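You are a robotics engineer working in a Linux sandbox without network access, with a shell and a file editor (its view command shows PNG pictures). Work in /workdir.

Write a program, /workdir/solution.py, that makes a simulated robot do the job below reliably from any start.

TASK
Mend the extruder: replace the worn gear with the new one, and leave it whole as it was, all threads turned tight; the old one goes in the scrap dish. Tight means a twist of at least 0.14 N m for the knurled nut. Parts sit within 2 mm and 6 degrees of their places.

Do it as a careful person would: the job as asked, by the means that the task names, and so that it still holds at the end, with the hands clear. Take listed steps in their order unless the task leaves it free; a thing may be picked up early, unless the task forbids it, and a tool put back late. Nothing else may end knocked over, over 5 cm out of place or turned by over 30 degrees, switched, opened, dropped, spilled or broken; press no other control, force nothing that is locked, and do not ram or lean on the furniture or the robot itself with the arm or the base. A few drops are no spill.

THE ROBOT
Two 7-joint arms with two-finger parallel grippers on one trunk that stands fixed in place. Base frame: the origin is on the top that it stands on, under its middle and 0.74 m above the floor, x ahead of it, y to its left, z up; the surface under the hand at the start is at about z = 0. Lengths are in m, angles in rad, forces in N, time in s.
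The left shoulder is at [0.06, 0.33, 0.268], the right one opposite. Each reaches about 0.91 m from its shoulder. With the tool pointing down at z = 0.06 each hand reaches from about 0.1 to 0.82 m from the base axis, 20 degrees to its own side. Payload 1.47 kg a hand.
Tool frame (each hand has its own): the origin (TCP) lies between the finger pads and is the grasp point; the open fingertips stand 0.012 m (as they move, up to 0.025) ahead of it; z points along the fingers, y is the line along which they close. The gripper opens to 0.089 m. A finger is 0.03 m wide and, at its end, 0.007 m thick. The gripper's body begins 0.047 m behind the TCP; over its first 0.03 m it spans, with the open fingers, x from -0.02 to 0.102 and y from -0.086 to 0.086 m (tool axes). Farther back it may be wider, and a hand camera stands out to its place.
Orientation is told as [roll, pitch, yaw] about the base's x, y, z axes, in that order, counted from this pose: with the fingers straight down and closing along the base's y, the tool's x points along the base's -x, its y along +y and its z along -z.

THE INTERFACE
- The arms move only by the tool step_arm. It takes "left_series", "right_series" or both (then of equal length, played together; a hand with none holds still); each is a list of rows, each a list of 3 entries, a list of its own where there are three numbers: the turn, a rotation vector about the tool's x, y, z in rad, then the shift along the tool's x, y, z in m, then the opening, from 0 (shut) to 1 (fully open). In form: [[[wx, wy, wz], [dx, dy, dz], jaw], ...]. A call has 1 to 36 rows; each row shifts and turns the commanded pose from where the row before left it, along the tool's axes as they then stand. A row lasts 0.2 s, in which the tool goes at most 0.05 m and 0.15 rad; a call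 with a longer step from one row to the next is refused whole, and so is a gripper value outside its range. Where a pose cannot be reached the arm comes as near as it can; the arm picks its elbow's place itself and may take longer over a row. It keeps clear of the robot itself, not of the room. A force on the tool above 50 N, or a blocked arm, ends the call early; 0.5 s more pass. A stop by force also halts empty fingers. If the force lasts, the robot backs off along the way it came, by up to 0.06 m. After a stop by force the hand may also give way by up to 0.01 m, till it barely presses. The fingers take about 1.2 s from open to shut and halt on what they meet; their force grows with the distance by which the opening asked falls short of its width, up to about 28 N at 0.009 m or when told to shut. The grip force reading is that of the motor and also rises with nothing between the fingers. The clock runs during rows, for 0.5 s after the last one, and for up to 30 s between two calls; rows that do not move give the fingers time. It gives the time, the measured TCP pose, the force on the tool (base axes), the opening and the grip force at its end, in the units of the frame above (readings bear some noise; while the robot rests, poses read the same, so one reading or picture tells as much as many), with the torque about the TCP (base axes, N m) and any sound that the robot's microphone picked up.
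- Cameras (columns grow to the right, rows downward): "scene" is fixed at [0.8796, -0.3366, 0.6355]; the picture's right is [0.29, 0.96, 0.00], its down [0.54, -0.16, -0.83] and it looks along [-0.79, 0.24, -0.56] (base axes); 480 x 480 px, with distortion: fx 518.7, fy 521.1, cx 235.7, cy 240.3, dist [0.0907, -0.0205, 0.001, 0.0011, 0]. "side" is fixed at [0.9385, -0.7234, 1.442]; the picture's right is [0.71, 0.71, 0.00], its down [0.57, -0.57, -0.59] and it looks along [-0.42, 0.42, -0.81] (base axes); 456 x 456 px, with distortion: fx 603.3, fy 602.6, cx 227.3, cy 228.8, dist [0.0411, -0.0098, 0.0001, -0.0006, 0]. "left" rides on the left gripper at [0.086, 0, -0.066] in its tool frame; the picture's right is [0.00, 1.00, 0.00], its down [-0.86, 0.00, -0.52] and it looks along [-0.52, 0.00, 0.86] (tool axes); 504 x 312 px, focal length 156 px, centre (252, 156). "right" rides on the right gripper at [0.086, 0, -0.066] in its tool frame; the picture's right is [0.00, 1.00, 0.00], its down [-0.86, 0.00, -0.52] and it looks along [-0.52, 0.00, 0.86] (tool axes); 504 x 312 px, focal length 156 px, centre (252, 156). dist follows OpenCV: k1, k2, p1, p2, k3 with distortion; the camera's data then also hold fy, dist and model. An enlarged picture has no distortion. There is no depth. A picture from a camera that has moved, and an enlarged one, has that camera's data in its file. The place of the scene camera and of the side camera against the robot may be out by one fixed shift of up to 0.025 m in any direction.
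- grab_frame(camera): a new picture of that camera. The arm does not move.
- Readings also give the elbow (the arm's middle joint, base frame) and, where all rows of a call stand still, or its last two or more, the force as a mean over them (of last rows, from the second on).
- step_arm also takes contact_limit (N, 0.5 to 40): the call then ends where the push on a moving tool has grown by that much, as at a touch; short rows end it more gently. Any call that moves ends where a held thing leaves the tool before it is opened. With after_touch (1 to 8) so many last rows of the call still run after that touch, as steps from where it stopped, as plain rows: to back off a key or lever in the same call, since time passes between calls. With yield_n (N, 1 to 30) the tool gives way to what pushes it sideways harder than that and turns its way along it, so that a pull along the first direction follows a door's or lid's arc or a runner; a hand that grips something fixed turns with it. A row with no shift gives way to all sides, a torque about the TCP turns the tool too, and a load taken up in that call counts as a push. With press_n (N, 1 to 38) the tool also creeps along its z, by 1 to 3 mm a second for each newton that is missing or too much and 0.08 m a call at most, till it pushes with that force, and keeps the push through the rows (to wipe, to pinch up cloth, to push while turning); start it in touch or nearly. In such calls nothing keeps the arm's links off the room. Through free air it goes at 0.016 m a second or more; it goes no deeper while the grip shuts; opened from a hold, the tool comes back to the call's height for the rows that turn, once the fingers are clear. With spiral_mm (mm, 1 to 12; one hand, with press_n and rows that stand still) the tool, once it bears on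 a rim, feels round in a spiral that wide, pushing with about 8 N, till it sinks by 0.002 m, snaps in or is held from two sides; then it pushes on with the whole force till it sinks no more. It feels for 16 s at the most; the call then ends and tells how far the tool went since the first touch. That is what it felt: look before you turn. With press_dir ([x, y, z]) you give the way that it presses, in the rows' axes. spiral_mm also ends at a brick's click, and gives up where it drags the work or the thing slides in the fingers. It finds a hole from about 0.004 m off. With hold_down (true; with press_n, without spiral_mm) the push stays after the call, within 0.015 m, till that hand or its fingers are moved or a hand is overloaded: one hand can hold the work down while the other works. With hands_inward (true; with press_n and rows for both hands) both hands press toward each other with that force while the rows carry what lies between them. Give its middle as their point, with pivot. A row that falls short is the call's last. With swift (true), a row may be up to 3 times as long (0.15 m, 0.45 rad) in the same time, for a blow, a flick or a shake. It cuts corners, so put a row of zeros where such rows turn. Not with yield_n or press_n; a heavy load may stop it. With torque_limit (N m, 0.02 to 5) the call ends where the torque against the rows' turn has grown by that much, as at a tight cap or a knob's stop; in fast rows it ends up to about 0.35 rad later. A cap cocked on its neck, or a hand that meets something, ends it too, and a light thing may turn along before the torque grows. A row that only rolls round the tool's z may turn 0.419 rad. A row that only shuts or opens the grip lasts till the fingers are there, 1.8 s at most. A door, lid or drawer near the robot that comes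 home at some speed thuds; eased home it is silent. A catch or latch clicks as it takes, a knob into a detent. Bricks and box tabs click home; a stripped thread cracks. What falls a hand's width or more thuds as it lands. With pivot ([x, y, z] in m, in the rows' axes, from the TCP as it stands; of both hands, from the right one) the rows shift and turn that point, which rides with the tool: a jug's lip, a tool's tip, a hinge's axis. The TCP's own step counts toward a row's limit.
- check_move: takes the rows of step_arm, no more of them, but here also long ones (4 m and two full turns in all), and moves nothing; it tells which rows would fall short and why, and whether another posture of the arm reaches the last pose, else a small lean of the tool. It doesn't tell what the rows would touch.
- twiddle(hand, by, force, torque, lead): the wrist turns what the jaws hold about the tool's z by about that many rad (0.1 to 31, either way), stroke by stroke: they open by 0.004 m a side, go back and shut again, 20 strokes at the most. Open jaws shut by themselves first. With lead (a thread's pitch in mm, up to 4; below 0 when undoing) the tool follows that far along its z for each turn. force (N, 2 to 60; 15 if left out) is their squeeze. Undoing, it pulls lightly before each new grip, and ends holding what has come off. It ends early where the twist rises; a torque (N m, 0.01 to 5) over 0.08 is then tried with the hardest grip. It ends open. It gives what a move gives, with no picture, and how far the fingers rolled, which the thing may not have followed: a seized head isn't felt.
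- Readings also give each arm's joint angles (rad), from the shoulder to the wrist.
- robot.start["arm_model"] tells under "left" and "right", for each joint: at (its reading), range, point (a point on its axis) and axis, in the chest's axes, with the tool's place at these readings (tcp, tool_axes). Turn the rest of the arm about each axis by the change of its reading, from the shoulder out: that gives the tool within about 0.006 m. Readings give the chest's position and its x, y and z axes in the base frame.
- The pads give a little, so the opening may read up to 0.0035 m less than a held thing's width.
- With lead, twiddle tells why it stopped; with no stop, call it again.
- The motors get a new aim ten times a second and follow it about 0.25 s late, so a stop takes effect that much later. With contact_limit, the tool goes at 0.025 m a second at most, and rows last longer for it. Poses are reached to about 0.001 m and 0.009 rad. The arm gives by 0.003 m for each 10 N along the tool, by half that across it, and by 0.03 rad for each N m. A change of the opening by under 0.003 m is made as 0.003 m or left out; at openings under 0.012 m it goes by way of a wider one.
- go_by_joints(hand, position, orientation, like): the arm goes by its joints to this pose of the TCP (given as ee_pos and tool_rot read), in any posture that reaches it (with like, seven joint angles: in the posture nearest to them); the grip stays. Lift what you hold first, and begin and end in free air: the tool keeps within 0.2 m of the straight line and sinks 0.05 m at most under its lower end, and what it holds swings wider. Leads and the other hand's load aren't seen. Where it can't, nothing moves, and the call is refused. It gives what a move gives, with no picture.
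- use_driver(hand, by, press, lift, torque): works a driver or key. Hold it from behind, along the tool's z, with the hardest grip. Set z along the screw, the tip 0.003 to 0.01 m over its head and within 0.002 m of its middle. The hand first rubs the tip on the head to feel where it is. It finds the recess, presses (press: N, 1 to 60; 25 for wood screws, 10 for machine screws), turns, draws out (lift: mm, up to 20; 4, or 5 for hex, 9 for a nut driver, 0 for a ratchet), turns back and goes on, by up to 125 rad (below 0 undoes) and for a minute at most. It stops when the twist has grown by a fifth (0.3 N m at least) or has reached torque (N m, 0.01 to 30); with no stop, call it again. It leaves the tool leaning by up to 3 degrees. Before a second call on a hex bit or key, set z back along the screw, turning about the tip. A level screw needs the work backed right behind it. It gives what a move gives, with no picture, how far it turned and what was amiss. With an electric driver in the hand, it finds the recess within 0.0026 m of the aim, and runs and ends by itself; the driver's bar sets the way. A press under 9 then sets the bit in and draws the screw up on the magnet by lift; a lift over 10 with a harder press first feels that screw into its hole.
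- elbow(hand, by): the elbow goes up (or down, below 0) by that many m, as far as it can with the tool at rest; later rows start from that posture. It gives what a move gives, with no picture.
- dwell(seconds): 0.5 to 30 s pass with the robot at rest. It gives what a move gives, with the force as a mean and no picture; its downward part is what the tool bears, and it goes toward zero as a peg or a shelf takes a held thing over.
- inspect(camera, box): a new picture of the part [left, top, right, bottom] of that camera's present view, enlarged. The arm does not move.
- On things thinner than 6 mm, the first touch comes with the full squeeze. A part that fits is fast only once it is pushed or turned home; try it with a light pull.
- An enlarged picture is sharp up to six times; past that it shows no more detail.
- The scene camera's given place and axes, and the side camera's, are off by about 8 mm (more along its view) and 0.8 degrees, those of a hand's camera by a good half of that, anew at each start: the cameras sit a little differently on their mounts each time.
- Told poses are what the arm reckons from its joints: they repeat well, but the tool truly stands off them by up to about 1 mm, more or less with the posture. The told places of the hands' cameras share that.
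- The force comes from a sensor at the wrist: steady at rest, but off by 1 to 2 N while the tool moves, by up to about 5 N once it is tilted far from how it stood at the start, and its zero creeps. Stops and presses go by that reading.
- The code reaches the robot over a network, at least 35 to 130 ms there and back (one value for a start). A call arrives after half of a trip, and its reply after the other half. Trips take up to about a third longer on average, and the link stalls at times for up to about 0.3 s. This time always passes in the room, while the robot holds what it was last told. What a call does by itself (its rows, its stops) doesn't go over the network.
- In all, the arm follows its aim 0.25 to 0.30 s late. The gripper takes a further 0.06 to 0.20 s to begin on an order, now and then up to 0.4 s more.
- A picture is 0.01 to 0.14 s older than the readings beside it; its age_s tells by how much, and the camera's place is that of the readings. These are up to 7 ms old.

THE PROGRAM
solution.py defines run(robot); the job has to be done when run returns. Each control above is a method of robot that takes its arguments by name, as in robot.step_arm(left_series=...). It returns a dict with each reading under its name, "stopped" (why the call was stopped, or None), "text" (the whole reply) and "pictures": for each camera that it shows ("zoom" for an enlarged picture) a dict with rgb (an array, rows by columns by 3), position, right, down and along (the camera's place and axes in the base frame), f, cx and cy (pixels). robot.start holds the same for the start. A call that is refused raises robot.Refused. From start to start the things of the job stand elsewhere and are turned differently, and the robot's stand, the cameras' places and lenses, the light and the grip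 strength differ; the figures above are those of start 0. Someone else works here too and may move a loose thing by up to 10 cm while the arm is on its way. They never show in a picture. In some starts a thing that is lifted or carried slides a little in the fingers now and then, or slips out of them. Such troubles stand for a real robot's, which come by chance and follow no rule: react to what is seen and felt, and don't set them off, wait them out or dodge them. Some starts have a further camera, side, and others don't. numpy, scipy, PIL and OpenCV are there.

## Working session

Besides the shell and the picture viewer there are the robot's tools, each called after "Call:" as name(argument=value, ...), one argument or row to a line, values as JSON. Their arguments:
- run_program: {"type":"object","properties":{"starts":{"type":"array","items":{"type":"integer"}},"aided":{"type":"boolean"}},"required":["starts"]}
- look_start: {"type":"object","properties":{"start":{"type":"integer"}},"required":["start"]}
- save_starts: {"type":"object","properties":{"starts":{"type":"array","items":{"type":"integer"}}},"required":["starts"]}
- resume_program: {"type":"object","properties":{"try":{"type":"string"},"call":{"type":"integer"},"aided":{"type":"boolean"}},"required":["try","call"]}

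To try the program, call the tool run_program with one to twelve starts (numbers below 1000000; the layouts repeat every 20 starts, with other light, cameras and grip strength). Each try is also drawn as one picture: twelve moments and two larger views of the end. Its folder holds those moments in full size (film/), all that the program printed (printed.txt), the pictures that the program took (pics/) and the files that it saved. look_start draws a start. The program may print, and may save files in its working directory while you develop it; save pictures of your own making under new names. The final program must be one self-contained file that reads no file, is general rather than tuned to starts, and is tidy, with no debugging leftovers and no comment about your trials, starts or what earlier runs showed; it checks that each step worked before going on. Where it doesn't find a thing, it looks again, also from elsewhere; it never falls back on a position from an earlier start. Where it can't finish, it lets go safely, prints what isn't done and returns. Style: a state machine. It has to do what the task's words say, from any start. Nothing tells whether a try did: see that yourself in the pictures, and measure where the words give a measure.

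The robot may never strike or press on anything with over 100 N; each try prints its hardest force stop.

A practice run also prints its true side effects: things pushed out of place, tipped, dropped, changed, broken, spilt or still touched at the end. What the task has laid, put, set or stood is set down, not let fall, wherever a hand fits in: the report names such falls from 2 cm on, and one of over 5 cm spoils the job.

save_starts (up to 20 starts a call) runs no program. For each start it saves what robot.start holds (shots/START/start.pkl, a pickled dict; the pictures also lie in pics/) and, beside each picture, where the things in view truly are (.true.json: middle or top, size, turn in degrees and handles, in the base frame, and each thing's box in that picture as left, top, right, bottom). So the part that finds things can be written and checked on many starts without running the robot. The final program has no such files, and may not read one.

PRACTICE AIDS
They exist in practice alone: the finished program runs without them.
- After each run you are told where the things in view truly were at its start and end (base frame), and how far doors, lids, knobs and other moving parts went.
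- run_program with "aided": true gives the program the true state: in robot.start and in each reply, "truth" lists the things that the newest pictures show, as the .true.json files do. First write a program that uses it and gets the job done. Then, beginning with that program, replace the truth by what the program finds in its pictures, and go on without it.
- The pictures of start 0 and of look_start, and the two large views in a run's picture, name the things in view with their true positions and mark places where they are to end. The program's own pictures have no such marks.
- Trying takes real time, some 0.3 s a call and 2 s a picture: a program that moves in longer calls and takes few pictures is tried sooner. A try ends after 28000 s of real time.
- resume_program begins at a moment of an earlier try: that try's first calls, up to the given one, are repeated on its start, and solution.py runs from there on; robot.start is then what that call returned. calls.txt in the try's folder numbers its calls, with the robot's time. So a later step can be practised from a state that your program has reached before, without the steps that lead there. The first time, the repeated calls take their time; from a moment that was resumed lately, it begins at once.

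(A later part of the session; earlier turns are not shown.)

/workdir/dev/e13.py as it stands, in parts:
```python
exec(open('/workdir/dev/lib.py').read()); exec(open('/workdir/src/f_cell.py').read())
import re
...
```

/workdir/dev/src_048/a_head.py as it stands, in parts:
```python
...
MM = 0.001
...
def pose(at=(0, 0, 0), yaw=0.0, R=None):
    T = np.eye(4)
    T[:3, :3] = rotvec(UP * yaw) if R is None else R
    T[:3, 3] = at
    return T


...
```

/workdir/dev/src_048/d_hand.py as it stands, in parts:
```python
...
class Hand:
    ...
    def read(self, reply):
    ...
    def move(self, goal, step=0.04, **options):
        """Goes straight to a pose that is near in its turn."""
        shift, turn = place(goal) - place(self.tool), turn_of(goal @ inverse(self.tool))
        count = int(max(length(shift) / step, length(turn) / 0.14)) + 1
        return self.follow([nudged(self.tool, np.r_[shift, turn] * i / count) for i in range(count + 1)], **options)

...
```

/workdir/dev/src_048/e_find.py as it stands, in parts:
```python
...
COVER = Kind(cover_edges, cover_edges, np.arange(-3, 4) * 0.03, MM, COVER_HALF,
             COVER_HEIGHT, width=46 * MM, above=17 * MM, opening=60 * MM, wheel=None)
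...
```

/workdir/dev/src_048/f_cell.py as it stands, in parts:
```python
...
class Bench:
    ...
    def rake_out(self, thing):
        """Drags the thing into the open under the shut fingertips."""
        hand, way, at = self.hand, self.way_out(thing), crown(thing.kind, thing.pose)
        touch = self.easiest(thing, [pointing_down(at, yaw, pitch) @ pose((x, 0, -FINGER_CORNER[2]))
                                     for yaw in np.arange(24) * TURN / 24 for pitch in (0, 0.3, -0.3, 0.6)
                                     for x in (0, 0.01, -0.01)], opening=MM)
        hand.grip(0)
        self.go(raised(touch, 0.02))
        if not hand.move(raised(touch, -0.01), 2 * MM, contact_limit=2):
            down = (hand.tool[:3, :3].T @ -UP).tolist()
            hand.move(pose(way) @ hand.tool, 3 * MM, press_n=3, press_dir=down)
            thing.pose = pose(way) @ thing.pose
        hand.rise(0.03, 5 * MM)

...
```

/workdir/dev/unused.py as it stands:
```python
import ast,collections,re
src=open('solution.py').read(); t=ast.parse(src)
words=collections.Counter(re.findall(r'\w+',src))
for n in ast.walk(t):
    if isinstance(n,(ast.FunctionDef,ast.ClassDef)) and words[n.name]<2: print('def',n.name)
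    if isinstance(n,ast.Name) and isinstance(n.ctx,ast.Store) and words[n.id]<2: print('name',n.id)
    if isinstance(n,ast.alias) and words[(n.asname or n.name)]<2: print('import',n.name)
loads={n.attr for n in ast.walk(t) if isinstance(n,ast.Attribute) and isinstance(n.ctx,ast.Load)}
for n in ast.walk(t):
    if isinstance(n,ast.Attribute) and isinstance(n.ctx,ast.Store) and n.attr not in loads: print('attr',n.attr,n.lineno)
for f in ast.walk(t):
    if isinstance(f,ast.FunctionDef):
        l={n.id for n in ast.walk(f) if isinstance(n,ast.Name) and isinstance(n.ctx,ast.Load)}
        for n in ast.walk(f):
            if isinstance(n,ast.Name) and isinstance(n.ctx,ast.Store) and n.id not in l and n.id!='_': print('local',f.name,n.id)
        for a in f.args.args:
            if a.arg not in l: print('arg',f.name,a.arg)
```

```bash
cd /workdir && cat src/b_shapes.py src/c_vision.py
```

```text
# ---------------------------------------------------------------- the parts' edges
# An edge model takes the camera's place in the part's frame and gives points with their tangents.

STUD_X, STUD_TOP, STUD_RADIUS = 37 * MM, 5 * MM, 2.5 * MM
PIN_X, PIN_TOP = 6 * MM, -11.7 * MM
COVER_HALF = np.array([46, 23]) * MM
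COVER_HEIGHT = 8 * MM
NUT_HEIGHT, GEAR_HEIGHT = 13 * MM, 17 * MM
GEAR_SEAT = np.array([PIN_X, 0, -9 * MM])


def join(*edges):
    return tuple(np.concatenate(column) for column in zip(*edges))


def ring(centre, radius, count, phase=0.0):
    out = radial((np.arange(count) + phase) * TURN / count)
    return centre + radius * out, np.cross(UP, out)


def line(a, b, step):
    a, b = np.asarray(a, float), np.asarray(b, float)
    count = max(2, round(length(b - a) / step))
    return a + np.outer((np.arange(count) + 0.5) / count, b - a), np.tile(unit(b - a), (count, 1))


def box(half, z, step, corner=1.5 * MM):
    hx, hy = half
    sides = [((hx, corner - hy, z), (hx, hy - corner, z)), ((hx - corner, hy, z), (corner - hx, hy, z))]
    return join(*(line(np.multiply(a, s), np.multiply(b, s), step)
                  for a, b in sides for s in ((1, 1, 1), (-1, -1, 1))))


def teeth(count, root, tip, stations):
    """Both flanks of every tooth; root and tip are (radius, half width)."""
    out = radial(np.arange(count) * TURN / count)
    side = np.cross(UP, out)
    return join(*((out * (root[0] + s * (tip[0] - root[0])) + sign * side * (root[1] + s * (tip[1] - root[1])),
                   unit(out * (tip[0] - root[0]) + sign * side * (tip[1] - root[1])))
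                  for s in stations for sign in (1, -1)))


def rod(a, b, radius, eye, step):
    """The two outlines of a cylinder as seen from the eye."""
    a, b = np.asarray(a, float), np.asarray(b, float)
    side = radius * unit(np.cross(b - a, eye - (a + b) / 2))
    return join(line(a + side, b + side, step), line(a - side, b - side, step))


def facing(edges, eye, least=0.5):
    """The points of a round outline on the side toward the eye."""
    keep = unit(flat(edges[0])) @ unit(eye) > least * length(flat(unit(eye))) + 0.1
    return edges[0][keep], edges[1][keep]


def lowered(edges, depth):
    return edges[0] - depth * UP, edges[1]


def cover_edges(eye):
    points, along = top = box(COVER_HALF, 0, 2 * MM)
    near = ((eye - points) * np.cross(along, UP)).sum(1) > 0.01
    windows = [ring(X * x, 9 * MM, 24) for x in (-13 * MM, 13 * MM)]
    return join(top, lowered((points[near], along[near]), COVER_HEIGHT), *windows)


class Wheel:
    """A toothed disc with a hub under it; root and tip are a tooth's (radius, half width)."""

    def __init__(self, count, root, tip, thickness, hub, height, bore):
        self.thickness, self.hub, self.height, self.bore = thickness, hub, height, bore
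        self.radius = (root[0] + tip[0]) / 2
        self.rim = self.flanks = teeth(count, root, tip, (0.35, 0.65))
        if tip[1]:
            lands = [ring(0, root[0] + 0.16 * MM, count, 0.5), ring(0, tip[0] - 0.25 * MM, count)]
            self.rim, self.flanks = join(self.flanks, *lands), (np.zeros((0, 3)),) * 2
        self.ridges = join(ring(0, root[0], count, 0.5), ring(0, tip[0], count))
        self.turns = np.arange(5) * TURN / count / 5
        self.hull = np.concatenate([ring(0, tip[0], 24)[0], ring(-UP * thickness, tip[0], 24)[0],
                                    ring(-UP * height, hub, 24)[0]])

    def rough(self, eye):
        circle = ring(0, self.radius, 44)
        return self.seen_from(eye, circle, circle, 20)

    def edges(self, eye):
        return self.seen_from(eye, self.rim, self.flanks, 40)

    def seen_from(self, eye, rim, far_rim, count):
        rise, down = unit(eye + UP * self.thickness / 2)[2], -UP * self.thickness
        bore, collar = ring(0, self.bore, count), ring(-UP * self.height, self.hub, count)
        if rise > 0.45:
            return join(rim, lowered(facing(far_rim, eye), self.thickness), bore)
        if rise < -0.45:
            return join(lowered(rim, self.thickness), facing(far_rim, eye), lowered(bore, self.height), collar)
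        near = facing(rim, eye, 0)
        parts = [near, lowered(near, self.thickness), rod(ZERO, down, self.radius, eye, 1.5 * MM),
                 *(line(p, p + down, 3 * MM) for p in facing(self.ridges, eye, 0.3)[0])]
        if rise < 0.2:
            parts += [facing(collar, eye, 0), rod(down, -UP * self.height, self.hub, eye, MM)]
        if abs(rise) > 0.2:
            parts += [lowered(bore, self.height * (rise < 0)),
                      lowered(facing(rim, eye * (-1, -1, 1), 0), self.thickness * (rise < 0))]
        return join(*parts)


NUT_SHAPE = Wheel(24, (10.37 * MM, 1.3 * MM), (11.07 * MM, 0), 10 * MM, 6.6 * MM, NUT_HEIGHT, 2.75 * MM)
GEAR_SHAPE = Wheel(34, (15.77 * MM, 1.25 * MM), (18.2 * MM, 0.25 * MM), 8 * MM, 6 * MM, GEAR_HEIGHT, 2.6 * MM)


def stud_edges(eye, at=ZERO, foot=0.5 * MM):
    """A stud that stands at that point of the cover's top, from the height foot upward."""
    return join(rod(at + foot * UP, at + (STUD_TOP - 0.8 * MM) * UP, STUD_RADIUS, eye, 0.5 * MM),
                ring(at + STUD_TOP * UP, 1.7 * MM, 12))


def frame_edges(eye):
    """The opened extruder. Its origin is where the middle of the cover's top belongs."""
    tubes = [rod((a * MM, 8.5 * MM, -23 * MM), (b * MM, 8.5 * MM, -23 * MM), 2 * MM, eye, 2 * MM)
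             for a, b in ((-52, -7), (19, 52))]
    studs = [stud_edges(eye, X * x, -7 * MM) for x in (-STUD_X, STUD_X)]
    return join(*studs, *tubes,
                ring(np.array([6, 13.5, -19.7]) * MM, 5.5 * MM, 24),
                ring(np.array([PIN_X, 0, PIN_TOP]), 1.7 * MM, 16),
                box((45 * MM, 22.5 * MM), -26.5 * MM, 4 * MM))


# ---------------------------------------------------------------- fitting edges to pictures

def sample(image, uv, how=cv2.INTER_LINEAR):
    uv = uv.astype(np.float32)
    return cv2.remap(image, uv[..., 0], uv[..., 1], how)


class View:
    """A picture with its camera; mount is the correction of the camera's told pose."""

    def __init__(self, picture, mount=np.eye(4)):
        self.rgb = picture['rgb'].astype(np.float32)
        self.tone = np.sqrt(self.rgb + 10) / 12
        self.size = np.array(self.rgb.shape[1::-1])
        self.f = picture['f']
        self.centre = np.array([picture['cx'], picture['cy']]) - 0.5
        u, _, v = np.linalg.svd(np.stack([picture['right'], picture['down'], picture['along']], 1))
        self.told = pose(picture['position'], R=u @ v)
        self.flows = {}
        self.correct(mount)

    def correct(self, mount):
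        camera = self.told @ mount
        self.axes, self.eye = camera[:3, :3], place(camera)

    def project(self, points):
        q = (points - self.eye) @ self.axes
        return self.centre + self.f * q[..., :2] / np.maximum(q[..., 2:], MM)

    def ray(self, uv):
        q = (np.asarray(uv) - self.centre) / self.f
        return np.concatenate([q, np.ones_like(q[..., :1])], -1) @ self.axes.T

    def onto(self, uv, z):
        ray = self.ray(uv)
        return self.eye + ray * (z - self.eye[2]) / np.minimum(ray[..., 2:], -1e-3)

    def scale(self, point):
        """Pixels to the metre at that point."""
        return self.f / max((point - self.eye) @ self.axes[:, 2], MM)

    def flow(self, blur):
        """The direction of the edges as a double-angle vector, near length 1 on a clear edge."""
        blur = round(blur * 2) / 2
        if blur not in self.flows:
            smooth = cv2.GaussianBlur(self.tone, (0, 0), blur)
            gx, gy = (cv2.Sobel(smooth, -1, *order, scale=1 / 8) for order in ((1, 0), (0, 1)))
            xx, yy, xy = (gx * gx).sum(2), (gy * gy).sum(2), (gx * gy).sum(2)
            self.flows[blur] = np.dstack([xx - yy, 2 * xy]) / (xx + yy + (0.02 / blur) ** 2)[..., None]
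        return self.flows[blur]

    def outline(self, model, T):
        """The model's points in the room, their pixels and their normals in the picture."""
        points, along = model(apply(inverse(T), self.eye))
        points, along = apply(T, points), along @ T[:3, :3].T
        uv = self.project(points)
        return points, uv, unit((self.project(points + 0.1 * MM * along) - uv)[:, ::-1] * (1, -1))

    def match(self, model, T, reach):
        """Looks across each of the model's edges, reach pixels either way, for an edge that runs alike."""
        points, uv, normal = self.outline(model, T)
        steps = np.arange(-reach - 2.5, reach + 2.6, 0.5)
        profile = sample(self.tone, uv[:, None] + steps[:, None] * normal[:, None], cv2.INTER_CUBIC)
        slope = length(ndimage.gaussian_filter1d(profile, 1.2, axis=1, order=1, mode='nearest'))[:, 4:-4]
        steps = steps[5:-5]
        peaks = slope[:, 1:-1] * (slope[:, 1:-1] >= np.maximum(slope[:, :-2], slope[:, 2:]))
        k, i = (peaks * np.exp(-0.5 * (steps / reach) ** 2)).argmax(1), np.arange(len(uv))
        a, b, c = slope[i, k], slope[i, k + 1], slope[i, k + 2]
        found = uv + normal * (steps[k] + 0.25 * (a - c) / np.minimum(a - 2 * b + c, -1e-6))[:, None]
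        alike = (sample(self.flow(1), found[None])[0] * doubled(normal)).sum(1) > 0.1
        ok = (peaks[i, k] > 0.006) & alike & ((uv > 3) & (uv < self.size - 4)).all(1)
        return Match(self, apply(inverse(T), points[ok]), found[ok], normal[ok], len(uv))


class Match(namedtuple('Match', 'view points found normal sought')):
    def misfit(self, T):
        """The misfit in pixels, its slope with a shift of each point, and the points in the room."""
        view, points = self.view, apply(T, self.points)
        uv = view.project(points)
        inward = -(self.normal * (uv - view.centre)).sum(1) / view.f
        depth = (points - view.eye) @ view.axes[:, 2]
        slope = np.c_[self.normal, inward] @ view.axes.T * (view.f / depth)[:, None]
        return ((uv - self.found) * self.normal).sum(1), slope, points


Fit = namedtuple('Fit', 'quality pose')


def doubled(normal):
    return np.stack([normal[:, 0] ** 2 - normal[:, 1] ** 2, 2 * normal[:, 0] * normal[:, 1]], 1)


def nudged(T, step):
    """Shifts a pose and turns it about its own origin."""
    return pose(place(T) + step[:3], R=rotvec(step[3:]) @ T[:3, :3])


def solve(slopes, misfit, tolerance, stiffness=0.0, strain=0.0):
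    """One robust least-squares step, held back by springs of that stiffness."""
    weighted = slopes.T / (1 + (misfit / tolerance) ** 2)
    springs = np.eye(slopes.shape[1]) * stiffness
    return -np.linalg.solve(weighted @ slopes + springs, weighted @ misfit + stiffness * strain)


def quality(views, model, T):
    """The share of the model's edges that the pictures show just there."""
    matches = [view.match(model, T, 1.5) for view in views]
    return sum((abs(m.misfit(T)[0]) < 0.8).sum() for m in matches) / sum(m.sought for m in matches)


def refine(views, model, T, play, axes=np.eye(3), reaches=(4, 2.5, 1.5)):
    """Fits a pose to the edges near it; play says how far it may shift along and turn about the axes."""
    basis = np.kron(np.eye(2), axes) * play
    moved = np.zeros(6)
    for reach in reaches:
        matches = [view.match(model, T, reach) for view in views]
        for _ in range(3):
            misfit, slope, points = join(*(m.misfit(T) for m in matches))
            slopes = np.c_[slope, np.cross(points - place(T), slope)] @ basis
            step = solve(slopes, misfit, reach / 3, 2.0, moved)
            T, moved = nudged(T, basis @ step), moved + step
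    return Fit(quality(views, model, T), T)


def search(views, model, guesses, shifts, step, keep=3):
    """Tries every guess at every shift; gives the best poses that differ."""
    flows = [view.flow(max(1, 0.5 * step * view.scale(place(guesses[0])))) for view in views]
    found = []
    for T in guesses:
        score = np.zeros(len(shifts))
        for view, flow in zip(views, flows):
            points, _, normal = view.outline(model, T)
            score += (sample(flow, view.project(points + shifts[:, None])) * doubled(normal)).sum(2).mean(1)
        for _ in range(keep):
            top = score.argmax()
            found.append(Fit(score[top] / len(views), pose(shifts[top]) @ T))
            score[length(shifts - shifts[top]) < 3 * step] = -np.inf
    return sorted(found, key=lambda fit: -fit.quality)[:keep]


def grid(*spans):
    """All sums of steps along (direction, half range, step)."""
    shifts = np.zeros((1, 3))
    for direction, half, step in spans:
        count = round(half / step)
        shifts = (shifts[:, None] + np.outer(np.arange(-count, count + 1) * step, direction)).reshape(-1, 3)
    return shifts


def best(fits):
    return max(fits, key=lambda fit: fit.quality)
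```

```bash
cd /workdir && cat src/d_hand.py src/e_find.py; ls runs | tail -30
```

```text
# ---------------------------------------------------------------- the hand

FLIP = pose(R=np.diag([-1.0, 1.0, -1.0]))
CAMERA = pose((0.0863, 0, -0.0655), R=rotvec(Y * -0.5443) @ rotvec(UP * TURN / 4))
FULL_OPENING, FINGER_CORNER = 0.0887, np.array([0.015, 0, 0.0245])
HAND_LENGTH, WRIST_LIMIT = 0.25, 2.45


class Trouble(Exception):
    """A step has not worked; the text says what was seen or felt."""


class Lost(Exception):
    """A thing has been looked for everywhere in vain."""


def pointing_down(at, yaw, pitch=0.0):
    return pose(at, R=rotvec(UP * yaw) @ rotvec(Y * pitch)) @ FLIP


def raised(T, by):
    return pose(UP * by) @ T


def clearance(tool, opening, points):
    """How far the pads, the fingers, their links and the body with the camera keep off the points."""
    x, y, z = apply(inverse(tool), points).T[:, :, None]
    middle_x, half_x, half_y, front = np.array([(0, 0.016, opening / 2 + 0.009, 0.026),
                                                (0, 0.016, opening / 2 + 0.017, 0.008),
                                                (0, 0.022, opening / 2 + 0.04, -0.012),
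                                                (0.05, 0.072, 0.086, -0.045)]).T
    return np.maximum(np.maximum(abs(x - middle_x) - half_x, abs(y) - half_y), z - front).min()


def steps_through(poses):
    steps = [inverse(a) @ b for a, b in zip(poses, poses[1:])]
    return [(turn_of(step), place(step)) for step in steps]


class Hand:
    def __init__(self, robot, side):
        self.robot, self.side = robot, side
        self.sign = 1 if side == 'left' else -1
        self.shoulder, self.other_shoulder = (np.array([0.06, y * self.sign, 0.268]) for y in (0.33, -0.33))
        self.mount = np.eye(4)
        self.read(robot.start)
        self.lens = self.look()
        self.opening = min(self.width, FULL_OPENING)

    def read(self, reply):
        def reading(name):
            return np.array(reply[f'{self.side}_{name}'], float)
        self.tool = pose(reading('ee_pos'), R=Rotation.from_euler('xyz', reading('tool_rot')).as_matrix()) @ FLIP
        self.force = reading('contact_force')
        self.width = float(reading('grip_width'))
        self.joints = reading('joint angles')
        self.wrist = self.joints[6] * self.sign
        self.stopped = reply.get('stopped')
        return reply

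    def series(self, steps):
        rows = [[turn.tolist(), shift.tolist(), self.opening / FULL_OPENING] for turn, shift in steps]
        return {f'{self.side}_series': rows}

    def play(self, steps, **options):
        """Plays (turn, shift) steps and tells whether all ran. Only a call with a limit may end early."""
        for first in range(0, len(steps), 36):
            self.read(self.robot.step_arm(**self.series(steps[first:first + 36]), **options))
            if self.stopped and not options:
                raise Trouble(self.stopped)
            if self.stopped:
                return False
        return True

    def follow(self, poses, **options):
        return self.play(steps_through(poses), **options)

    def move(self, goal, step=0.04, **options):
        """Goes straight to a pose that is near in its turn."""
        shift, turn = place(goal) - place(self.tool), turn_of(goal @ inverse(self.tool))
        count = int(max(length(shift) / step, length(turn) / 0.14)) + 1
        return self.follow([nudged(self.tool, np.r_[shift, turn] * i / count) for i in range(count + 1)], **options)

    def is_at(self, goal):
        return length(place(goal) - place(self.tool)) < 4 * MM and length(turn_of(goal @ inverse(self.tool))) < 0.06

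    def rise(self, by, step=0.04, **options):
        return self.move(raised(self.tool, by), step, **options)

    def bearing(self, at):
        return np.arctan2(at[..., 1] - self.shoulder[1], at[..., 0] - self.shoulder[0])

    def wrist_for(self, at, yaw):
        """About how the wrist stands when the hand is at that place with that yaw."""
        return wrap(yaw - self.bearing(at) - np.pi)

    def yaw_for(self, at, wrist):
        return self.bearing(at) + np.pi + wrist

    def travel(self, goal):
        """Goes to a pose in an arc about the shoulder, turning the way round that the wrist allows."""
        def polar(T, wrist):
            at = place(T)
            lean = turn_of(inverse(pointing_down(ZERO, self.yaw_for(at, wrist))) @ T)
            return np.r_[self.bearing(at), length(flat(at - self.shoulder)), at[2], wrist, lean]

        def tool(bearing, reach, z, wrist, *lean):
            at = flat(self.shoulder) + reach * radial(bearing) + UP * z
            return pointing_down(at, self.yaw_for(at, wrist)) @ pose(R=rotvec(lean))
        now = self.wrist + wrap(self.wrist_for(place(self.tool), heading(self.tool)) - self.wrist)
        a, b = polar(self.tool, now), polar(goal, self.wrist_for(place(goal), heading(goal)))
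        bearing, reach, z, wrist, *lean = b - a
        far, turn = length([bearing * max(a[1], b[1]), reach, z]), abs(bearing + wrist) + length(lean)
        self.follow([tool(*way) for way in np.linspace(a, b, int(max(far / 0.04, turn / 0.14)) + 2)])

    def spin(self, by, lead=0.0, step=0.41, **options):
        """Rolls about the tool's axis, anticlockwise from above, and rises by lead with each turn."""
        count = int(abs(by) / step) + 1
        return self.play([(-UP * by / count, -UP * lead * by / count / TURN)] * count, **options)

    def could_play(self, steps):
        return 'fall short' not in self.robot.check_move(**self.series(steps))['text']

    def free_turn(self, wrist):
        """The roll toward that angle of the wrist, as far as the rest of the robot leaves room for it."""
        for by in (wrist - self.wrist) * np.linspace(1, 0.15, 7):
            if self.could_play([(-UP * (by + 0.15 * np.sign(by)) / 6, ZERO)] * 6):
                return by
        return 0.0

    def unwind(self):
        """Takes the arm back to its usual posture, high over the table, if its shoulder has wound up."""
        if abs(self.joints[2]) < 1.4:
            return False
        self.rise(0.28 - self.tool[2, 3])
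        usual = self.joints * (1, 0, 0, 1, 0, 1, 1) + np.eye(7)[0] * self.joints[2]
        orientation = Rotation.from_matrix((self.tool @ FLIP)[:3, :3]).as_euler('xyz')
        with suppress(self.robot.Refused):
            self.read(self.robot.go_by_joints(hand=self.side, position=place(self.tool).tolist(),
                                              orientation=orientation.tolist(), like=usual.tolist()))
        return True

    def grip(self, opening):
        self.opening = opening
        self.play([(ZERO, ZERO)])

    def look(self, points=None):
        """A picture, enlarged on the points if there are any. The camera's place also tells the tool's."""
        if points is None:
            picture = self.robot.grab_frame(camera=self.side)['pictures'][self.side]
        else:
            seen = apply(inverse(self.tool @ CAMERA @ self.mount), points)
            size = self.lens.size
            uv = size / 2 + self.lens.f * seen[:, :2] / np.maximum(seen[:, 2:], MM)
            half = np.clip((np.ptp(uv, axis=0) / size).max(), 1 / 6, 1) * size / 2
            middle = np.clip((uv.min(0) + uv.max(0)) / 2, half, size - half)
            window = [int(round(x)) for x in np.r_[middle - half, middle + half]]
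            picture = self.robot.inspect(camera=self.side, box=window)['pictures']['zoom']
        view = View(picture, self.mount)
        self.tool = view.told @ inverse(CAMERA)
        return view

    def ease_to(self, goal):
        """A small move that always ends from the same side, so that the joints' play repeats."""
        self.follow([self.tool, pose(np.array([1.5, 1.5, 2]) * MM) @ goal, goal])

    def twiddle(self, **options):
        self.read(self.robot.twiddle(hand=self.side, **options))
        self.opening = self.width
        return self.stopped or ''


def around(T, half, below=0.0, above=0.0):
    """The corners of a box round a part."""
    return apply(T, [(x, y, z) for x in (-half[0], half[0]) for y in (-half[1], half[1]) for z in (-below, above)])


# ---------------------------------------------------------------- finding parts in pictures

Kind = namedtuple('Kind', 'edges rough turns step half height width above opening wheel')
NUT = Kind(NUT_SHAPE.edges, NUT_SHAPE.rough, NUT_SHAPE.turns, 0.5 * MM, np.array([11, 11]) * MM,
           NUT_HEIGHT, width=22 * MM, above=15 * MM, opening=34 * MM, wheel=NUT_SHAPE)
GEAR = Kind(GEAR_SHAPE.edges, GEAR_SHAPE.rough, GEAR_SHAPE.turns, 0.5 * MM, np.array([18, 18]) * MM,
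            GEAR_HEIGHT, width=34.3 * MM, above=18 * MM, opening=46 * MM, wheel=GEAR_SHAPE)
COVER = Kind(cover_edges, cover_edges, np.arange(-3, 4) * 0.03, MM, COVER_HALF,
             COVER_HEIGHT, width=46 * MM, above=17 * MM, opening=60 * MM, wheel=None)
FRAME = Kind(frame_edges, frame_edges, np.arange(-3, 4) * 0.03, MM, np.array([53, 23]) * MM,
             83.7 * MM, width=None, above=None, opening=None, wheel=None)

SEEN, CLEARLY_SEEN = 0.58, 0.75
FREE = np.array([5 * MM] * 3 + [0.2] * 3)
STANDING = np.array([5 * MM, 5 * MM, 0, 0, 0, 0.2])
DISH_SIZE, DISH_RIM = 75 * MM, 25 * MM
LEANING = np.radians(38)
TILTS = ((np.pi, 1), (LEANING, 12), (0.33, 6), (1.1, 18), (np.pi / 2, 24), (2.04, 18), (2.45, 12), (2.8, 6))


def middle(kind, T):
    """The middle of a nut's or gear's disc, or of another part's top."""
    return apply(T, -UP * kind.wheel.thickness / 2) if kind.wheel else place(T)


def foot(kind, T):
    """The point under the part's middle at the height of its lowest point."""
    lowest = apply(T, kind.wheel.hull)[:, 2].min() if kind.wheel else T[2, 3] - kind.height
    return flat(middle(kind, T)) + UP * lowest


def crown(kind, T):
    """The point over the part's middle at the height of its highest point."""
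    highest = apply(T, kind.wheel.hull)[:, 2].max() if kind.wheel else T[2, 3]
    return flat(middle(kind, T)) + UP * highest


def standing(kind, T, at):
    """The pose shifted so that the part rests on that point."""
    return pose(at - foot(kind, T)) @ T


def rests(kind, at, tilts=TILTS):
    """The ways in which a part can lie at that point; tilts are angles, each with its number of directions."""
    if kind.wheel:
        turns = [ZERO, *np.concatenate([ring(0, angle, count)[0] for angle, count in tilts])]
    else:
        turns = np.outer(np.arange(0, TURN if kind is FRAME else np.pi, 0.15), UP)
    return [standing(kind, pose(R=rotvec(turn)), at) for turn in turns]


def has_fallen(T):
    return tilt(T) > LEANING + 0.2


def pin_down(view, kind, guess, span=2 * MM, depth=4 * MM, leans=(ZERO,), play=FREE):
    """The part's exact pose, from a guess that is good to within span."""
    guesses = [nudged(guess, np.r_[0, 0, 0, lean]) @ pose(yaw=turn) for lean in leans for turn in kind.turns]
    shifts = grid((view.axes[:, 0], span, kind.step), (view.axes[:, 1], span, kind.step),
                  (unit(place(guess) - view.eye), depth, 4 * kind.step))
    if not play[2]:
        shifts = grid((X, span, kind.step), (Y, span, kind.step))
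    return best(refine([view], kind.edges, fit.pose, play, reaches=(3, 2, 1.5))
                for fit in search([view], kind.edges, guesses, shifts, kind.step))


def detect(view, kind, guesses, span, depth=4 * MM):
    """The part's exact pose, from rough guesses at how and where it lies, the likeliest first."""
    step = 1.5 * MM
    shifts = grid((X, span, step), (Y, span, step))
    rough = search([view], kind.rough, guesses, shifts, step, keep=4)
    plain = search([view], kind.rough, guesses[:1], shifts, step, keep=2) if len(guesses) > 1 else []
    fit = best(pin_down(view, kind, guess.pose, depth=depth) for guess in rough + plain)
    if fit.quality < CLEARLY_SEEN:
        leans = grid((X, 0.12, 0.12), (Y, 0.12, 0.12))
        fit = best([fit] + [pin_down(view, kind, guess.pose, 1.5 * MM, depth, leans) for guess in rough[:2]])
    return fit


def either_way_up(view, kind, fit):
    """The better of a nut's or gear's fit and the one with its hub on the disc's other face."""
    if not kind.wheel:
        return fit
    other = pin_down(view, kind, fit.pose @ pose(-UP * kind.wheel.thickness, R=rotvec(X * np.pi)), MM, 0)
    return other if other.quality > fit.quality + 0.02 else fit


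def triangulate(views, kind, at):
    """The pose of a nut or gear that lies any way up at about that point; one of the views may miss it."""
    step, fits = 1.5 * MM, []
    shifts = grid((X, 0.015, step), (Y, 0.015, step), (UP, 9 * MM, 3 * MM)) + UP * 9 * MM
    for tilts in TILTS:
        for guess in search(views, kind.rough, rests(kind, at, [tilts]), shifts, step, keep=2):
            T = best(refine(views, kind.edges, guess.pose @ pose(yaw=turn), FREE) for turn in kind.turns).pose
            fits.append(Fit(np.median([pin_down(view, kind, T).quality for view in views]), T))
    return best(fits)


def lumps(view, near, radius):
    """The places round a point where edges crowd within that radius and hardly any lie about it."""
    step = 2 * MM
    cells = (grid((X, 0.1, step), (Y, 0.1, step)) + near).reshape(101, 101, 3)
    out = length(cells[20:-20, 20:-20] - near) / radius
    inner, outer = out < 1.1, (out > 1.5) & (out < 2.1)
    busy = length(sample(view.flow(1), view.project(cells)))
    score = cv2.filter2D(busy, -1, inner / inner.sum() - 1.5 * outer / outer.sum())
    peaks = (score == ndimage.maximum_filter(score, 15)) & (score > 0.33)
    return cells[peaks][np.argsort(-score[peaks])]


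def colour_masks(view):
    """Where the picture is the cover's red, the dish's green and the board's blue."""
    rgb = cv2.GaussianBlur(view.rgb, (0, 0), 0.8) + 8
    greyish = rgb[(rgb.max(2) < 1.35 * rgb.min(2)) & (rgb.min(2) > 50) & (rgb.max(2) < 250)]
    cast = np.median(greyish / greyish.mean(1, keepdims=True), axis=0) if len(greyish) else 1
    r, g, b = np.moveaxis(rgb / cast, 2, 0)
    return {'red': (r > 1.6 * g) & (g - b < 0.2 * (r - g)),
            'green': (g > 1.18 * r) & (g > 1.18 * b),
            'blue': (b > 1.25 * r) & (b > 1.08 * g)}


def patch(view, colour, z, size):
    """The patch of that colour, at height z, that is most like a rectangle of that size."""
    fits = [Fit(0, None)]
    mask = colour_masks(view)[colour].astype(np.uint8)
    for contour in cv2.findContours(mask, cv2.RETR_EXTERNAL, cv2.CHAIN_APPROX_NONE)[0]:
        if len(contour) < 12:
            continue
        centre, sides, angle = cv2.minAreaRect(view.onto(contour[:, 0], z)[:, :2].astype(np.float32))
        ratios = (np.sort(sides)[::-1] + MM) / size
        if np.hypot(*centre) < 0.75 and centre[0] > 0.05:
            yaw = np.radians(angle + 90 * (sides[1] > sides[0]))
            fits.append(Fit(np.minimum(ratios, 1 / ratios).prod(), pose((*centre, z), yaw)))
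    return best(fits)


def sight(views, colour, z, size):
    """The rough pose of a coloured thing from the view that shows it best, or None."""
    fit = best(patch(view, colour, z, size) for view in views)
    return fit.pose if fit.quality > 0.5 else None


def is_warm(view, kind, T):
    """Whether the part's top is red or tan rather than white or grey."""
    points = apply(T, ring(-UP * 3 * MM, 0.75 * kind.half[1], 24)[0])
    r, _, b = np.median(sample(view.rgb, view.project(points)[None])[0], axis=0)
    return r > 1.4 * b


def calibrate(views, fits):
    """The camera's mount and the cover's pose that explain all views, with the misfit left in pixels."""
    mount, T = np.eye(4), fits[0].pose
    matches = [view.match(cover_edges, fit.pose, 1.5) for view, fit in zip(views, fits)]
    for tolerance in (100, 100, 10, 2, 1, 1):
        rows = []
        for m in matches:
            m.view.correct(mount)
            misfit, slope, points = m.misfit(T)
            axes, eye = m.view.axes, m.view.eye
            rows.append((np.c_[slope, np.cross(points - place(T), slope),
                               -slope @ axes, -np.cross(points - eye, slope) @ axes], misfit))
        slopes, misfit = join(*rows)
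        step = solve(slopes, misfit, tolerance, 1.0)
        T, mount = nudged(T, step[:6]), mount @ nudged(np.eye(4), step[6:])
    return mount, T, max(np.median(abs(misfit)) for _, misfit in rows)
043_start39
043_start44
043_start49
044_start38
045_start38
046_start38
047_start40
047_start41
047_start42
047_start43
047_start45
047_start46
047_start47
047_start48
047_start50
047_start51
047_start52
047_start53
048_start54
048_start55
048_start56
048_start57
048_start58
048_start59
048_start62
048_start63
048_start65
048_start66
048_start71
048_start72
```

```bash
cd /workdir && python3 - <<'E'
p='src/f_cell.py'
s=open(p).read()
a="            hand.move(pose(way) @ hand.tool, 3 * MM, press_n=3, press_dir=down)\n"
b="            hand.move(pose(way) @ hand.tool, 3 * MM, press_n=5 if thing.kind is COVER else 3, press_dir=down)\n"
assert a in s
open(p,'w').write(s.replace(a,b))
E
dev/build.sh final && python3 dev/unused.py | grep -v '^def'; awk 'length>120' src/*.py; dev/build.sh; cat dev/lg; cat runs/048_start65/printed.txt | head -30
```

```text
1619 solution.py
1689 solution.py
#!/bin/sh
# lg run t0 t1
awk -v a=$2 -v b=$3 '$1>=a && $1<=b' /workdir/runs/$1/log.txt | sed 's/  */ /g' | cut -c1-${4:-150}
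fit_cover: stopped in row 8 (left hand): the held thing left the tool; the commanded pose is now the measured one
fit_cover: the cover lay hemmed in
fit_cover: the hand met something on its way down
fit_cover: the cover lay hemmed in
fit_cover: the hand met something on its way down
fit_cover: the cover lay hemmed in
The extruder is mended.
```

Call:
run_program(
  starts=[65],
)

```text
start 65: the program ran to its end; ended at 760 s after 527 calls; force stops 0; side effects: none; picture: runs/049_start65/film.png
truly, at the start (base frame, m): extruder middle [0.262, -0.18, 0.045], turned 39.0 degrees; new gear middle [0.301, 0.043, 0.015], turned -18.0 degrees; extruder cover middle [0.265, -0.177, 0.08], turned 39.0 degrees; knurled nut middle [0.236, -0.2, 0.09], turned 39.0 degrees; knurled nut middle [0.293, -0.154, 0.09], turned 39.0 degrees; worn gear middle [0.269, -0.173, 0.067], turned 39.0 degrees; scrap dish top [0.212, 0.022, 0.01], turned 148.0 degrees; parts board middle [0.239, 0.011, 0.009], turned 114.0 degrees; scrap dish middle [0.212, 0.022, 0.017], turned -32.0 degrees
truly, at the end (base frame, m): extruder middle [0.261, -0.178, 0.045], turned 37.0 degrees; new gear middle [0.269, -0.172, 0.067], turned -13.0 degrees; extruder cover middle [0.264, -0.176, 0.08], turned 38.0 degrees; knurled nut middle [0.235, -0.198, 0.09], turned 61.0 degrees; knurled nut middle [0.293, -0.153, 0.09], turned 81.0 degrees; worn gear middle [0.212, 0.023, 0.019], turned 112.0 degrees; scrap dish top [0.212, 0.022, 0.01], turned 148.0 degrees; scrap dish middle [0.212, 0.022, 0.017], turned -32.0 degrees; parts board middle [0.239, 0.011, 0.009], turned 114.0 degrees
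The extruder is mended.
```

```bash
cd /workdir && cat runs/049_start65/printed.txt; ls runs/049_start65; wc -l runs/049_start65/log.txt
```

```text
The extruder is mended.
calls.txt
film
film.png
log.txt
pics
printed.txt
room16.png
solution.py
v
507 runs/049_start65/log.txt
```

View /workdir/runs/049_start65/film.png

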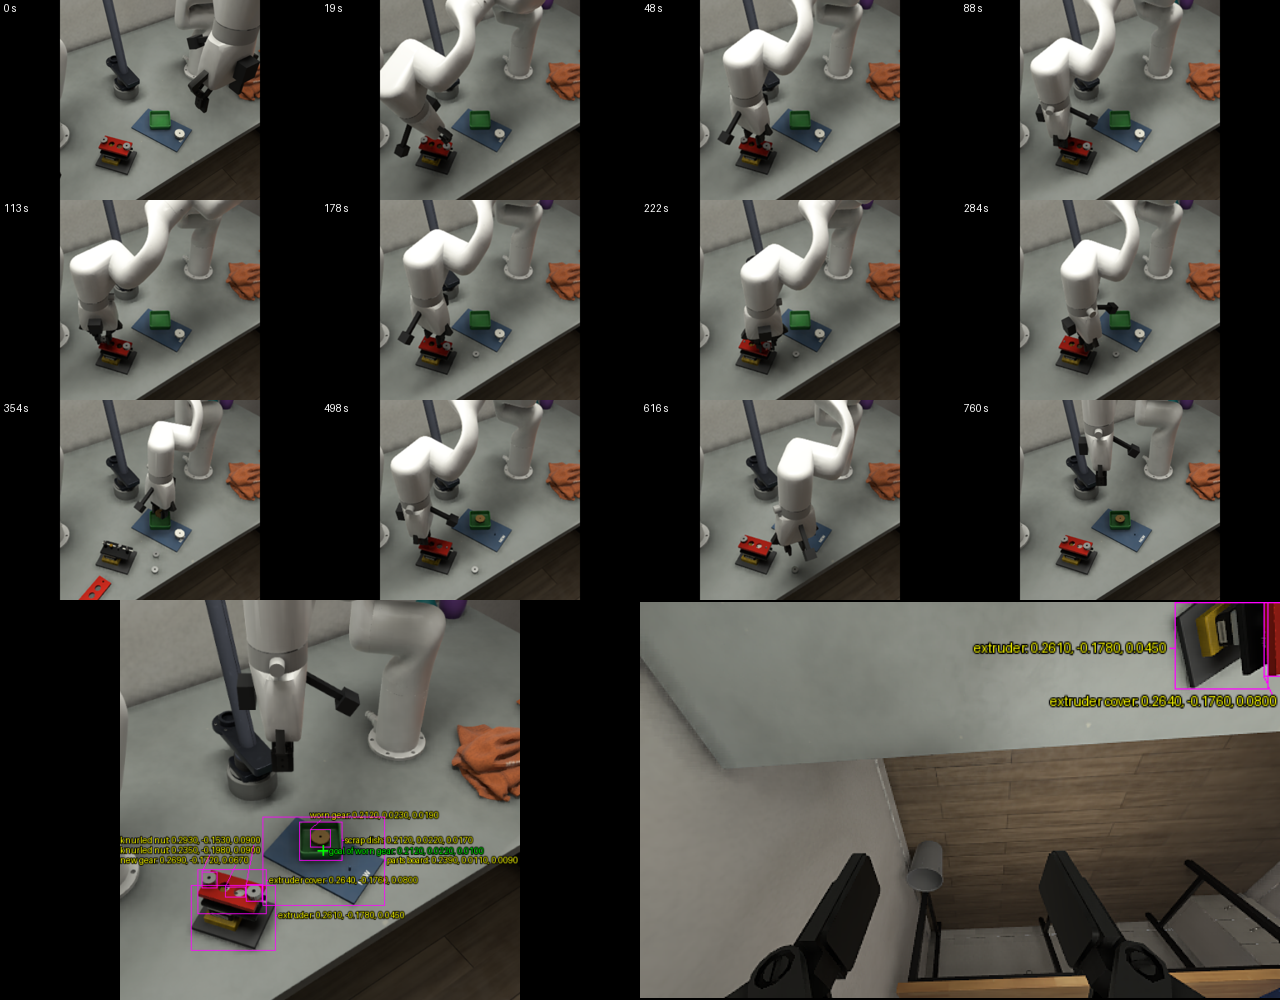

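```bash
cd /workdir && grep -n "press_n" runs/048_start65/calls.txt | cut -c1-400; head -3 runs/048_start65/calls.txt | cut -c1-300; grep -n "press" runs/048_start65/log.txt | cut -c1-300; cat dev/log.py | head -80; cat dev/x_res.py | head -60
```

```text
1 0.1 s grab_frame
2 0.2 s grab_frame
3 0.3 s grab_frame


# ======================= development logging (not part of the final program)
import pickle, time, functools, traceback, os
np.set_printoptions(precision=4,suppress=True,linewidth=200)
_LOG=open('log.txt','w'); _S={'t':0,'n':0,'ex':1,'job':None,'fmax':0}
os.makedirs('v',exist_ok=True)
def ps(T): return f"{np.round(place(T)*1000,2)} yaw {np.degrees(heading(T)):.1f} tilt {np.round(np.degrees(T[:2,2]),1)}"
def log(*a): print(f"{_S['t']:7.1f}",*a,file=_LOG,flush=True)
def _wrap(cls,name,after=None,before=None):
    f=getattr(cls,name) if isinstance(cls,type) else cls[name]
    @functools.wraps(f)
    def g(*a,**k):
        if before: before(*a,**k)
        r=f(*a,**k)
        if after: after(r,*a,**k)
        return r
    if isinstance(cls,type): setattr(cls,name,g)
    else: cls[name]=g
def _read(r,h,reply):
    _S['t']=reply['clock']; e=reply[h.side+'_elbow']; _S['ex']=min(_S['ex'],e[0]); h.q=np.array(reply[h.side+'_joint angles']); h.text=reply['text']
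    extra=[l for l in reply['text'].split('\n') if l and not l.startswith(('left','right','chest','clock','stopped'))]
    log('     .',h.side[0],np.round(place(h.tool)*1000,1),f'y{heading(h.tool):.2f} wr{h.wrist:.2f} q3 {h.q[2]:.2f} ex{e[0]:.2f} F',h.force,'Tz',reply[h.side+'_wrist_torque'][2],'w',h.width,(h.stopped or '').split('; the commanded')[0].replace('the force on the tool changed by as much as was asked','FORCE')[:130],str(extra)[:200] if extra else '')
_wrap(Hand,'read',_read)
def _look(v,h,*a):
    _S['n']+=1; v.n=_S['n']; _S['v']=v
    cv2.imwrite(f"v/{v.n:04d}.png",v.rgb[:,:,::-1].astype(np.uint8))
    pickle.dump(dict(f=v.f,cx=v.centre[0]+.5,cy=v.centre[1]+.5,position=place(v.told),right=v.told[:3,0],down=v.told[:3,1],along=v.told[:3,2],mount=h.mount),open(f"v/{v.n:04d}.pkl",'wb'))
_wrap(Hand,'look',_look)
def _kn(k): return 'NUT' if k is NUT else 'GEAR' if k is GEAR else 'COVER' if k is COVER else 'FRAME'
_wrap(Bench,'accept',lambda r,b,t,v,f: log('   accept',t.name,f'v{v.n}',r,f'q{f.quality:.2f}',ps(f.pose)))
_wrap(Bench,'measure_grip',lambda r,b: log('   grip',b.held.name,f"v{_S['n']}",r,f"q{_S['q']:.2f}",ps(FLIP@b.grip),'| at',np.round(place(b.hand.tool@b.grip)*1000,2)))
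def _pd(r,v,k,*a,**kw): _S['q']=r.quality
_wrap(globals(),'pin_down',_pd)
_wrap(globals(),'detect',lambda r,v,k,*a,**kw: log('   detect',_kn(k),f'v{v.n}',f'q{r.quality:.2f}',ps(r.pose)))
_wrap(globals(),'calibrate',lambda r,V,F: log('   calibrated',np.round(place(r[0])*1000,2),turn_of(r[0]),ps(r[1]),f'misfit {r[2]:.2f}'))
_wrap(globals(),'patch',lambda r,v,c,*a: log('   patch',c,f"v{getattr(v,'n',0)}",f'q{r.quality:.2f}',ps(r.pose) if r.pose is not None else ''))
_wrap(Bench,'free_spot',lambda r,b,t: log('   spot',t.name,r))
_wrap(Bench,'map_table',lambda r,b: cv2.imwrite(f"room{_S['n']}.png",np.clip(b.room[1]*2500+60*(b.room[1]>0),0,255).astype(np.uint8)))
_wrap(Bench,'aim',None,lambda b,at,yaw: log('  AIM',np.round(at*1000,2)))
_wrap(Bench,'thread_on',lambda r,b,seat,*a,**k: log('  caught at',round(b.height_over(seat)*1000,2)),lambda b,seat,*a,**k: log('  THREAD_ON',np.round(seat*1000,2)))
_wrap(Bench,'push_home',lambda r,b,seat,*a,**k: log('  home at',round(b.height_over(seat)*1000,2)))
_wrap(Bench,'hunt',None,lambda b,t,near: log('  HUNT',t.name,near))
_wrap(Hand,'free_turn',lambda r,h,w: abs(r-(w-h.wrist))>.01 and log('   LIMITED',w,r))
_wrap(Hand,'unwind',lambda r,h: r and log('   UNWOUND',h.joints))
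_wrap(Job,'takes_thread',lambda r,j: log('   takes',r),lambda j: log('   touch at',round(j.bench.height_over(j.nut_seat(j.stud))*1000,2)))
_wrap(Job,'find_stud',lambda r,j: log('   stud',np.round(r*1000,2),'by cover',np.round(j.nut_seat(j.stud)*1000,2)))
def _scr(r,j):
    v=_S['v']; inside=apply(j.bench.dish,grid((X,0.03,2*MM),(Y,0.03,2*MM))); r_,g,b=sample(v.rgb,v.project(inside)[None])[0].T
    log('   scrapped',r,f'v{v.n}',round(np.mean((r_>g)&(r_>1.4*b)),3))
_wrap(Job,'is_scrapped',_scr)
def _before(j,action):
    log('STATE',action.__name__,j.stud,'min elbow x',_S['ex'])
    hs=j.hands; rb=j.robot
    try:
        j.robot=None
        for h in hs: h.robot=None
        pickle.dump((j,action.__name__),open(f"state_{_S['t']:07.1f}_{action.__name__}.pkl",'wb'))
    finally:
        j.robot=rb
        for h in hs: h.robot=rb
_attempt=Job.attempt
def _attempt2(j,action):
    log('STATE',action.__name__,j.stud,'min elbow x',_S['ex'])
    @functools.wraps(action)
    def a():
        try: return action()
        except Exception as e: log('TROUBLE',action.__name__,repr(e)); raise
    return _attempt(j,a)
Job.attempt=_attempt2

def restore(robot, side, mount, cover, yaw, dish, board):
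    j=Job(robot); j.hand=j.hands[side=='right']; h=j.hand
    h.mount=pose(np.array(mount[0])*MM,R=rotvec(mount[1]))
    T=pose(np.array(cover)*MM,np.radians(yaw))
    j.bench=b=Bench(h,T,pose(board),pose(dish[:3],np.radians(dish[3]))); b.cover.pose=T; b.table=T[2,3]-FRAME.height
    for s,n in enumerate(b.nuts): n.pose=pose(j.nut_seat(s))
    j.gauged=True
    return j,b,h
def r29(robot):
    return restore(robot,'right',([-2.3,2.53,-6.28],[-0.0035,0.0033,-0.0018]),[343.3,-124,83.01],105,(0.302,0.133,0.025,97),(0.393,0.165,0))
```

```bash
cd /workdir && grep -n "STATE fit_cover\|TROUBLE" runs/048_start65/log.txt | cut -c1-200; n=$(grep -n "TROUBLE" runs/048_start65/log.txt | sed -n 2p | cut -d: -f1); sed -n "$((n-22)),$((n+2))p" runs/048_start65/log.txt | sed 's/  */ /g' | cut -c1-200
```

```text
285:  419.5 STATE fit_cover 0 min elbow x -0.0412
299:  439.7 TROUBLE fit_cover Trouble('stopped in row 8 (left hand): the held thing left the tool; the commanded pose is now the measured one')
303:  442.5 STATE fit_cover 0 min elbow x -0.0412
319:  472.4 TROUBLE fit_cover Trouble('the cover lay hemmed in')
323:  478.1 STATE fit_cover 0 min elbow x -0.0412
336:  495.2 TROUBLE fit_cover Trouble('the hand met something on its way down')
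340:  500.1 STATE fit_cover 0 min elbow x -0.0412
349:  520.2 TROUBLE fit_cover Trouble('the cover lay hemmed in')
353:  525.9 STATE fit_cover 0 min elbow x -0.0412
366:  547.2 TROUBLE fit_cover Trouble('the hand met something on its way down')
370:  552.6 STATE fit_cover 0 min elbow x -0.0412
379:  572.3 TROUBLE fit_cover Trouble('the cover lay hemmed in')
383:  577.6 STATE fit_cover 0 min elbow x -0.0412
 437.6 . l [ 324. -286.3 145.5] y1.99 wr0.08 q3 0.18 ex0.17 F [-0.5 0. -0.2] Tz 0.01 w 0.0461 
 439.7 . l [ 316. -172.1 145.2] y0.97 wr-0.94 q3 0.40 ex0.17 F [-0.6 -0.1 0. ] Tz 0.02 w 0.0257 stopped in row 8 (left hand): the held thing left the tool 
 439.7 TROUBLE fit_cover Trouble('stopped in row 8 (left hand): the held thing left the tool; the commanded pose is now the measured one')
 439.7 STATE recover 0 min elbow x -0.0412
 441.5 . l [ 316.1 -172.1 145.2] y0.97 wr-0.94 q3 0.40 ex0.17 F [-0.5 -0.2 0. ] Tz 0.01 w 0.06 
 442.5 . l [ 316.2 -172. 145.2] y0.97 wr-0.94 q3 0.40 ex0.17 F [-0.4 -0.2 0. ] Tz 0.01 w 0.068 
 442.5 STATE fit_cover 0 min elbow x -0.0412
 443.4 . l [ 316.1 -172.1 145.2] y0.97 wr-0.94 q3 0.40 ex0.17 F [-0.5 -0.2 -0.1] Tz 0.01 w 0.068 
 443.4 detect COVER v80 q0.18 [ 310.4 -160.82 126.93] yaw 60.6 tilt [5.2 8.2]
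 443.4 accept cover v80 False q0.18 [ 310.4 -160.82 126.93] yaw 60.6 tilt [5.2 8.2]
 443.4 HUNT cover [ 0.3162 -0.1714 0.128 ]
 446.0 . l [ 315.9 -171.1 199.9] y2.05 wr0.07 q3 0.26 ex0.14 F [-0.2 -0.3 -0.3] Tz 0.01 w 0.068 
 446.0 detect COVER v82 q0.91 [ 327.33 -194.67 12.73] yaw 59.5 tilt [15.3 -8.6]
 446.0 accept cover v82 True q0.91 [ 327.33 -194.67 12.73] yaw 59.5 tilt [15.3 -8.6]
 454.4 . l [ 326.3 -195. 145.4] y1.04 wr-0.86 q3 0.41 ex0.18 F [-1. 0. 0.1] Tz 0.02 w 0.068 
 454.4 accept cover v83 True q0.97 [ 327.76 -194.39 12.52] yaw 59.6 tilt [15.1 -9.2]
 456.4 . l [ 326.2 -194.7 145.2] y1.04 wr-0.86 q3 0.40 ex0.18 F [-0.9 0. 0.1] Tz 0.02 w 0.0 
 458.7 . l [ 333.6 -203.4 145.6] y2.09 wr0.13 q3 0.23 ex0.17 F [-0.8 0.5 0.1] Tz 0.01 w 0.0 
 462.8 . l [ 331.9 -203. 56.9] y2.09 wr0.15 q3 0.21 ex0.18 F [-0.5 0. -0.3] Tz 0.02 w 0.0 
 465.4 . l [ 332.2 -203. 40.9] y2.09 wr0.16 q3 0.21 ex0.18 F [-0.3 -0.1 -0.1] Tz 0.02 w 0.0 stopped in row 10 (left hand): FORCE 
 470.4 . l [ 364.7 -259.3 24. ] y2.10 wr0.14 q3 0.19 ex0.20 F [-1.5 1.3 3.1] Tz 0.01 w 0.0 
 472.4 . l [ 365. -259.6 52.9] y2.09 wr0.14 q3 0.20 ex0.20 F [-0.7 -0.1 0. ] Tz 0.01 w 0.0 
 472.4 TROUBLE fit_cover Trouble('the cover lay hemmed in')
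 472.4 STATE recover 0 min elbow x -0.0412
 473.7 . l [ 365. -259.5 52.6] y2.09 wr0.14 q3 0.20 ex0.20 F [-0.7 -0.2 0. ] Tz 0.01 w 0.008 
```

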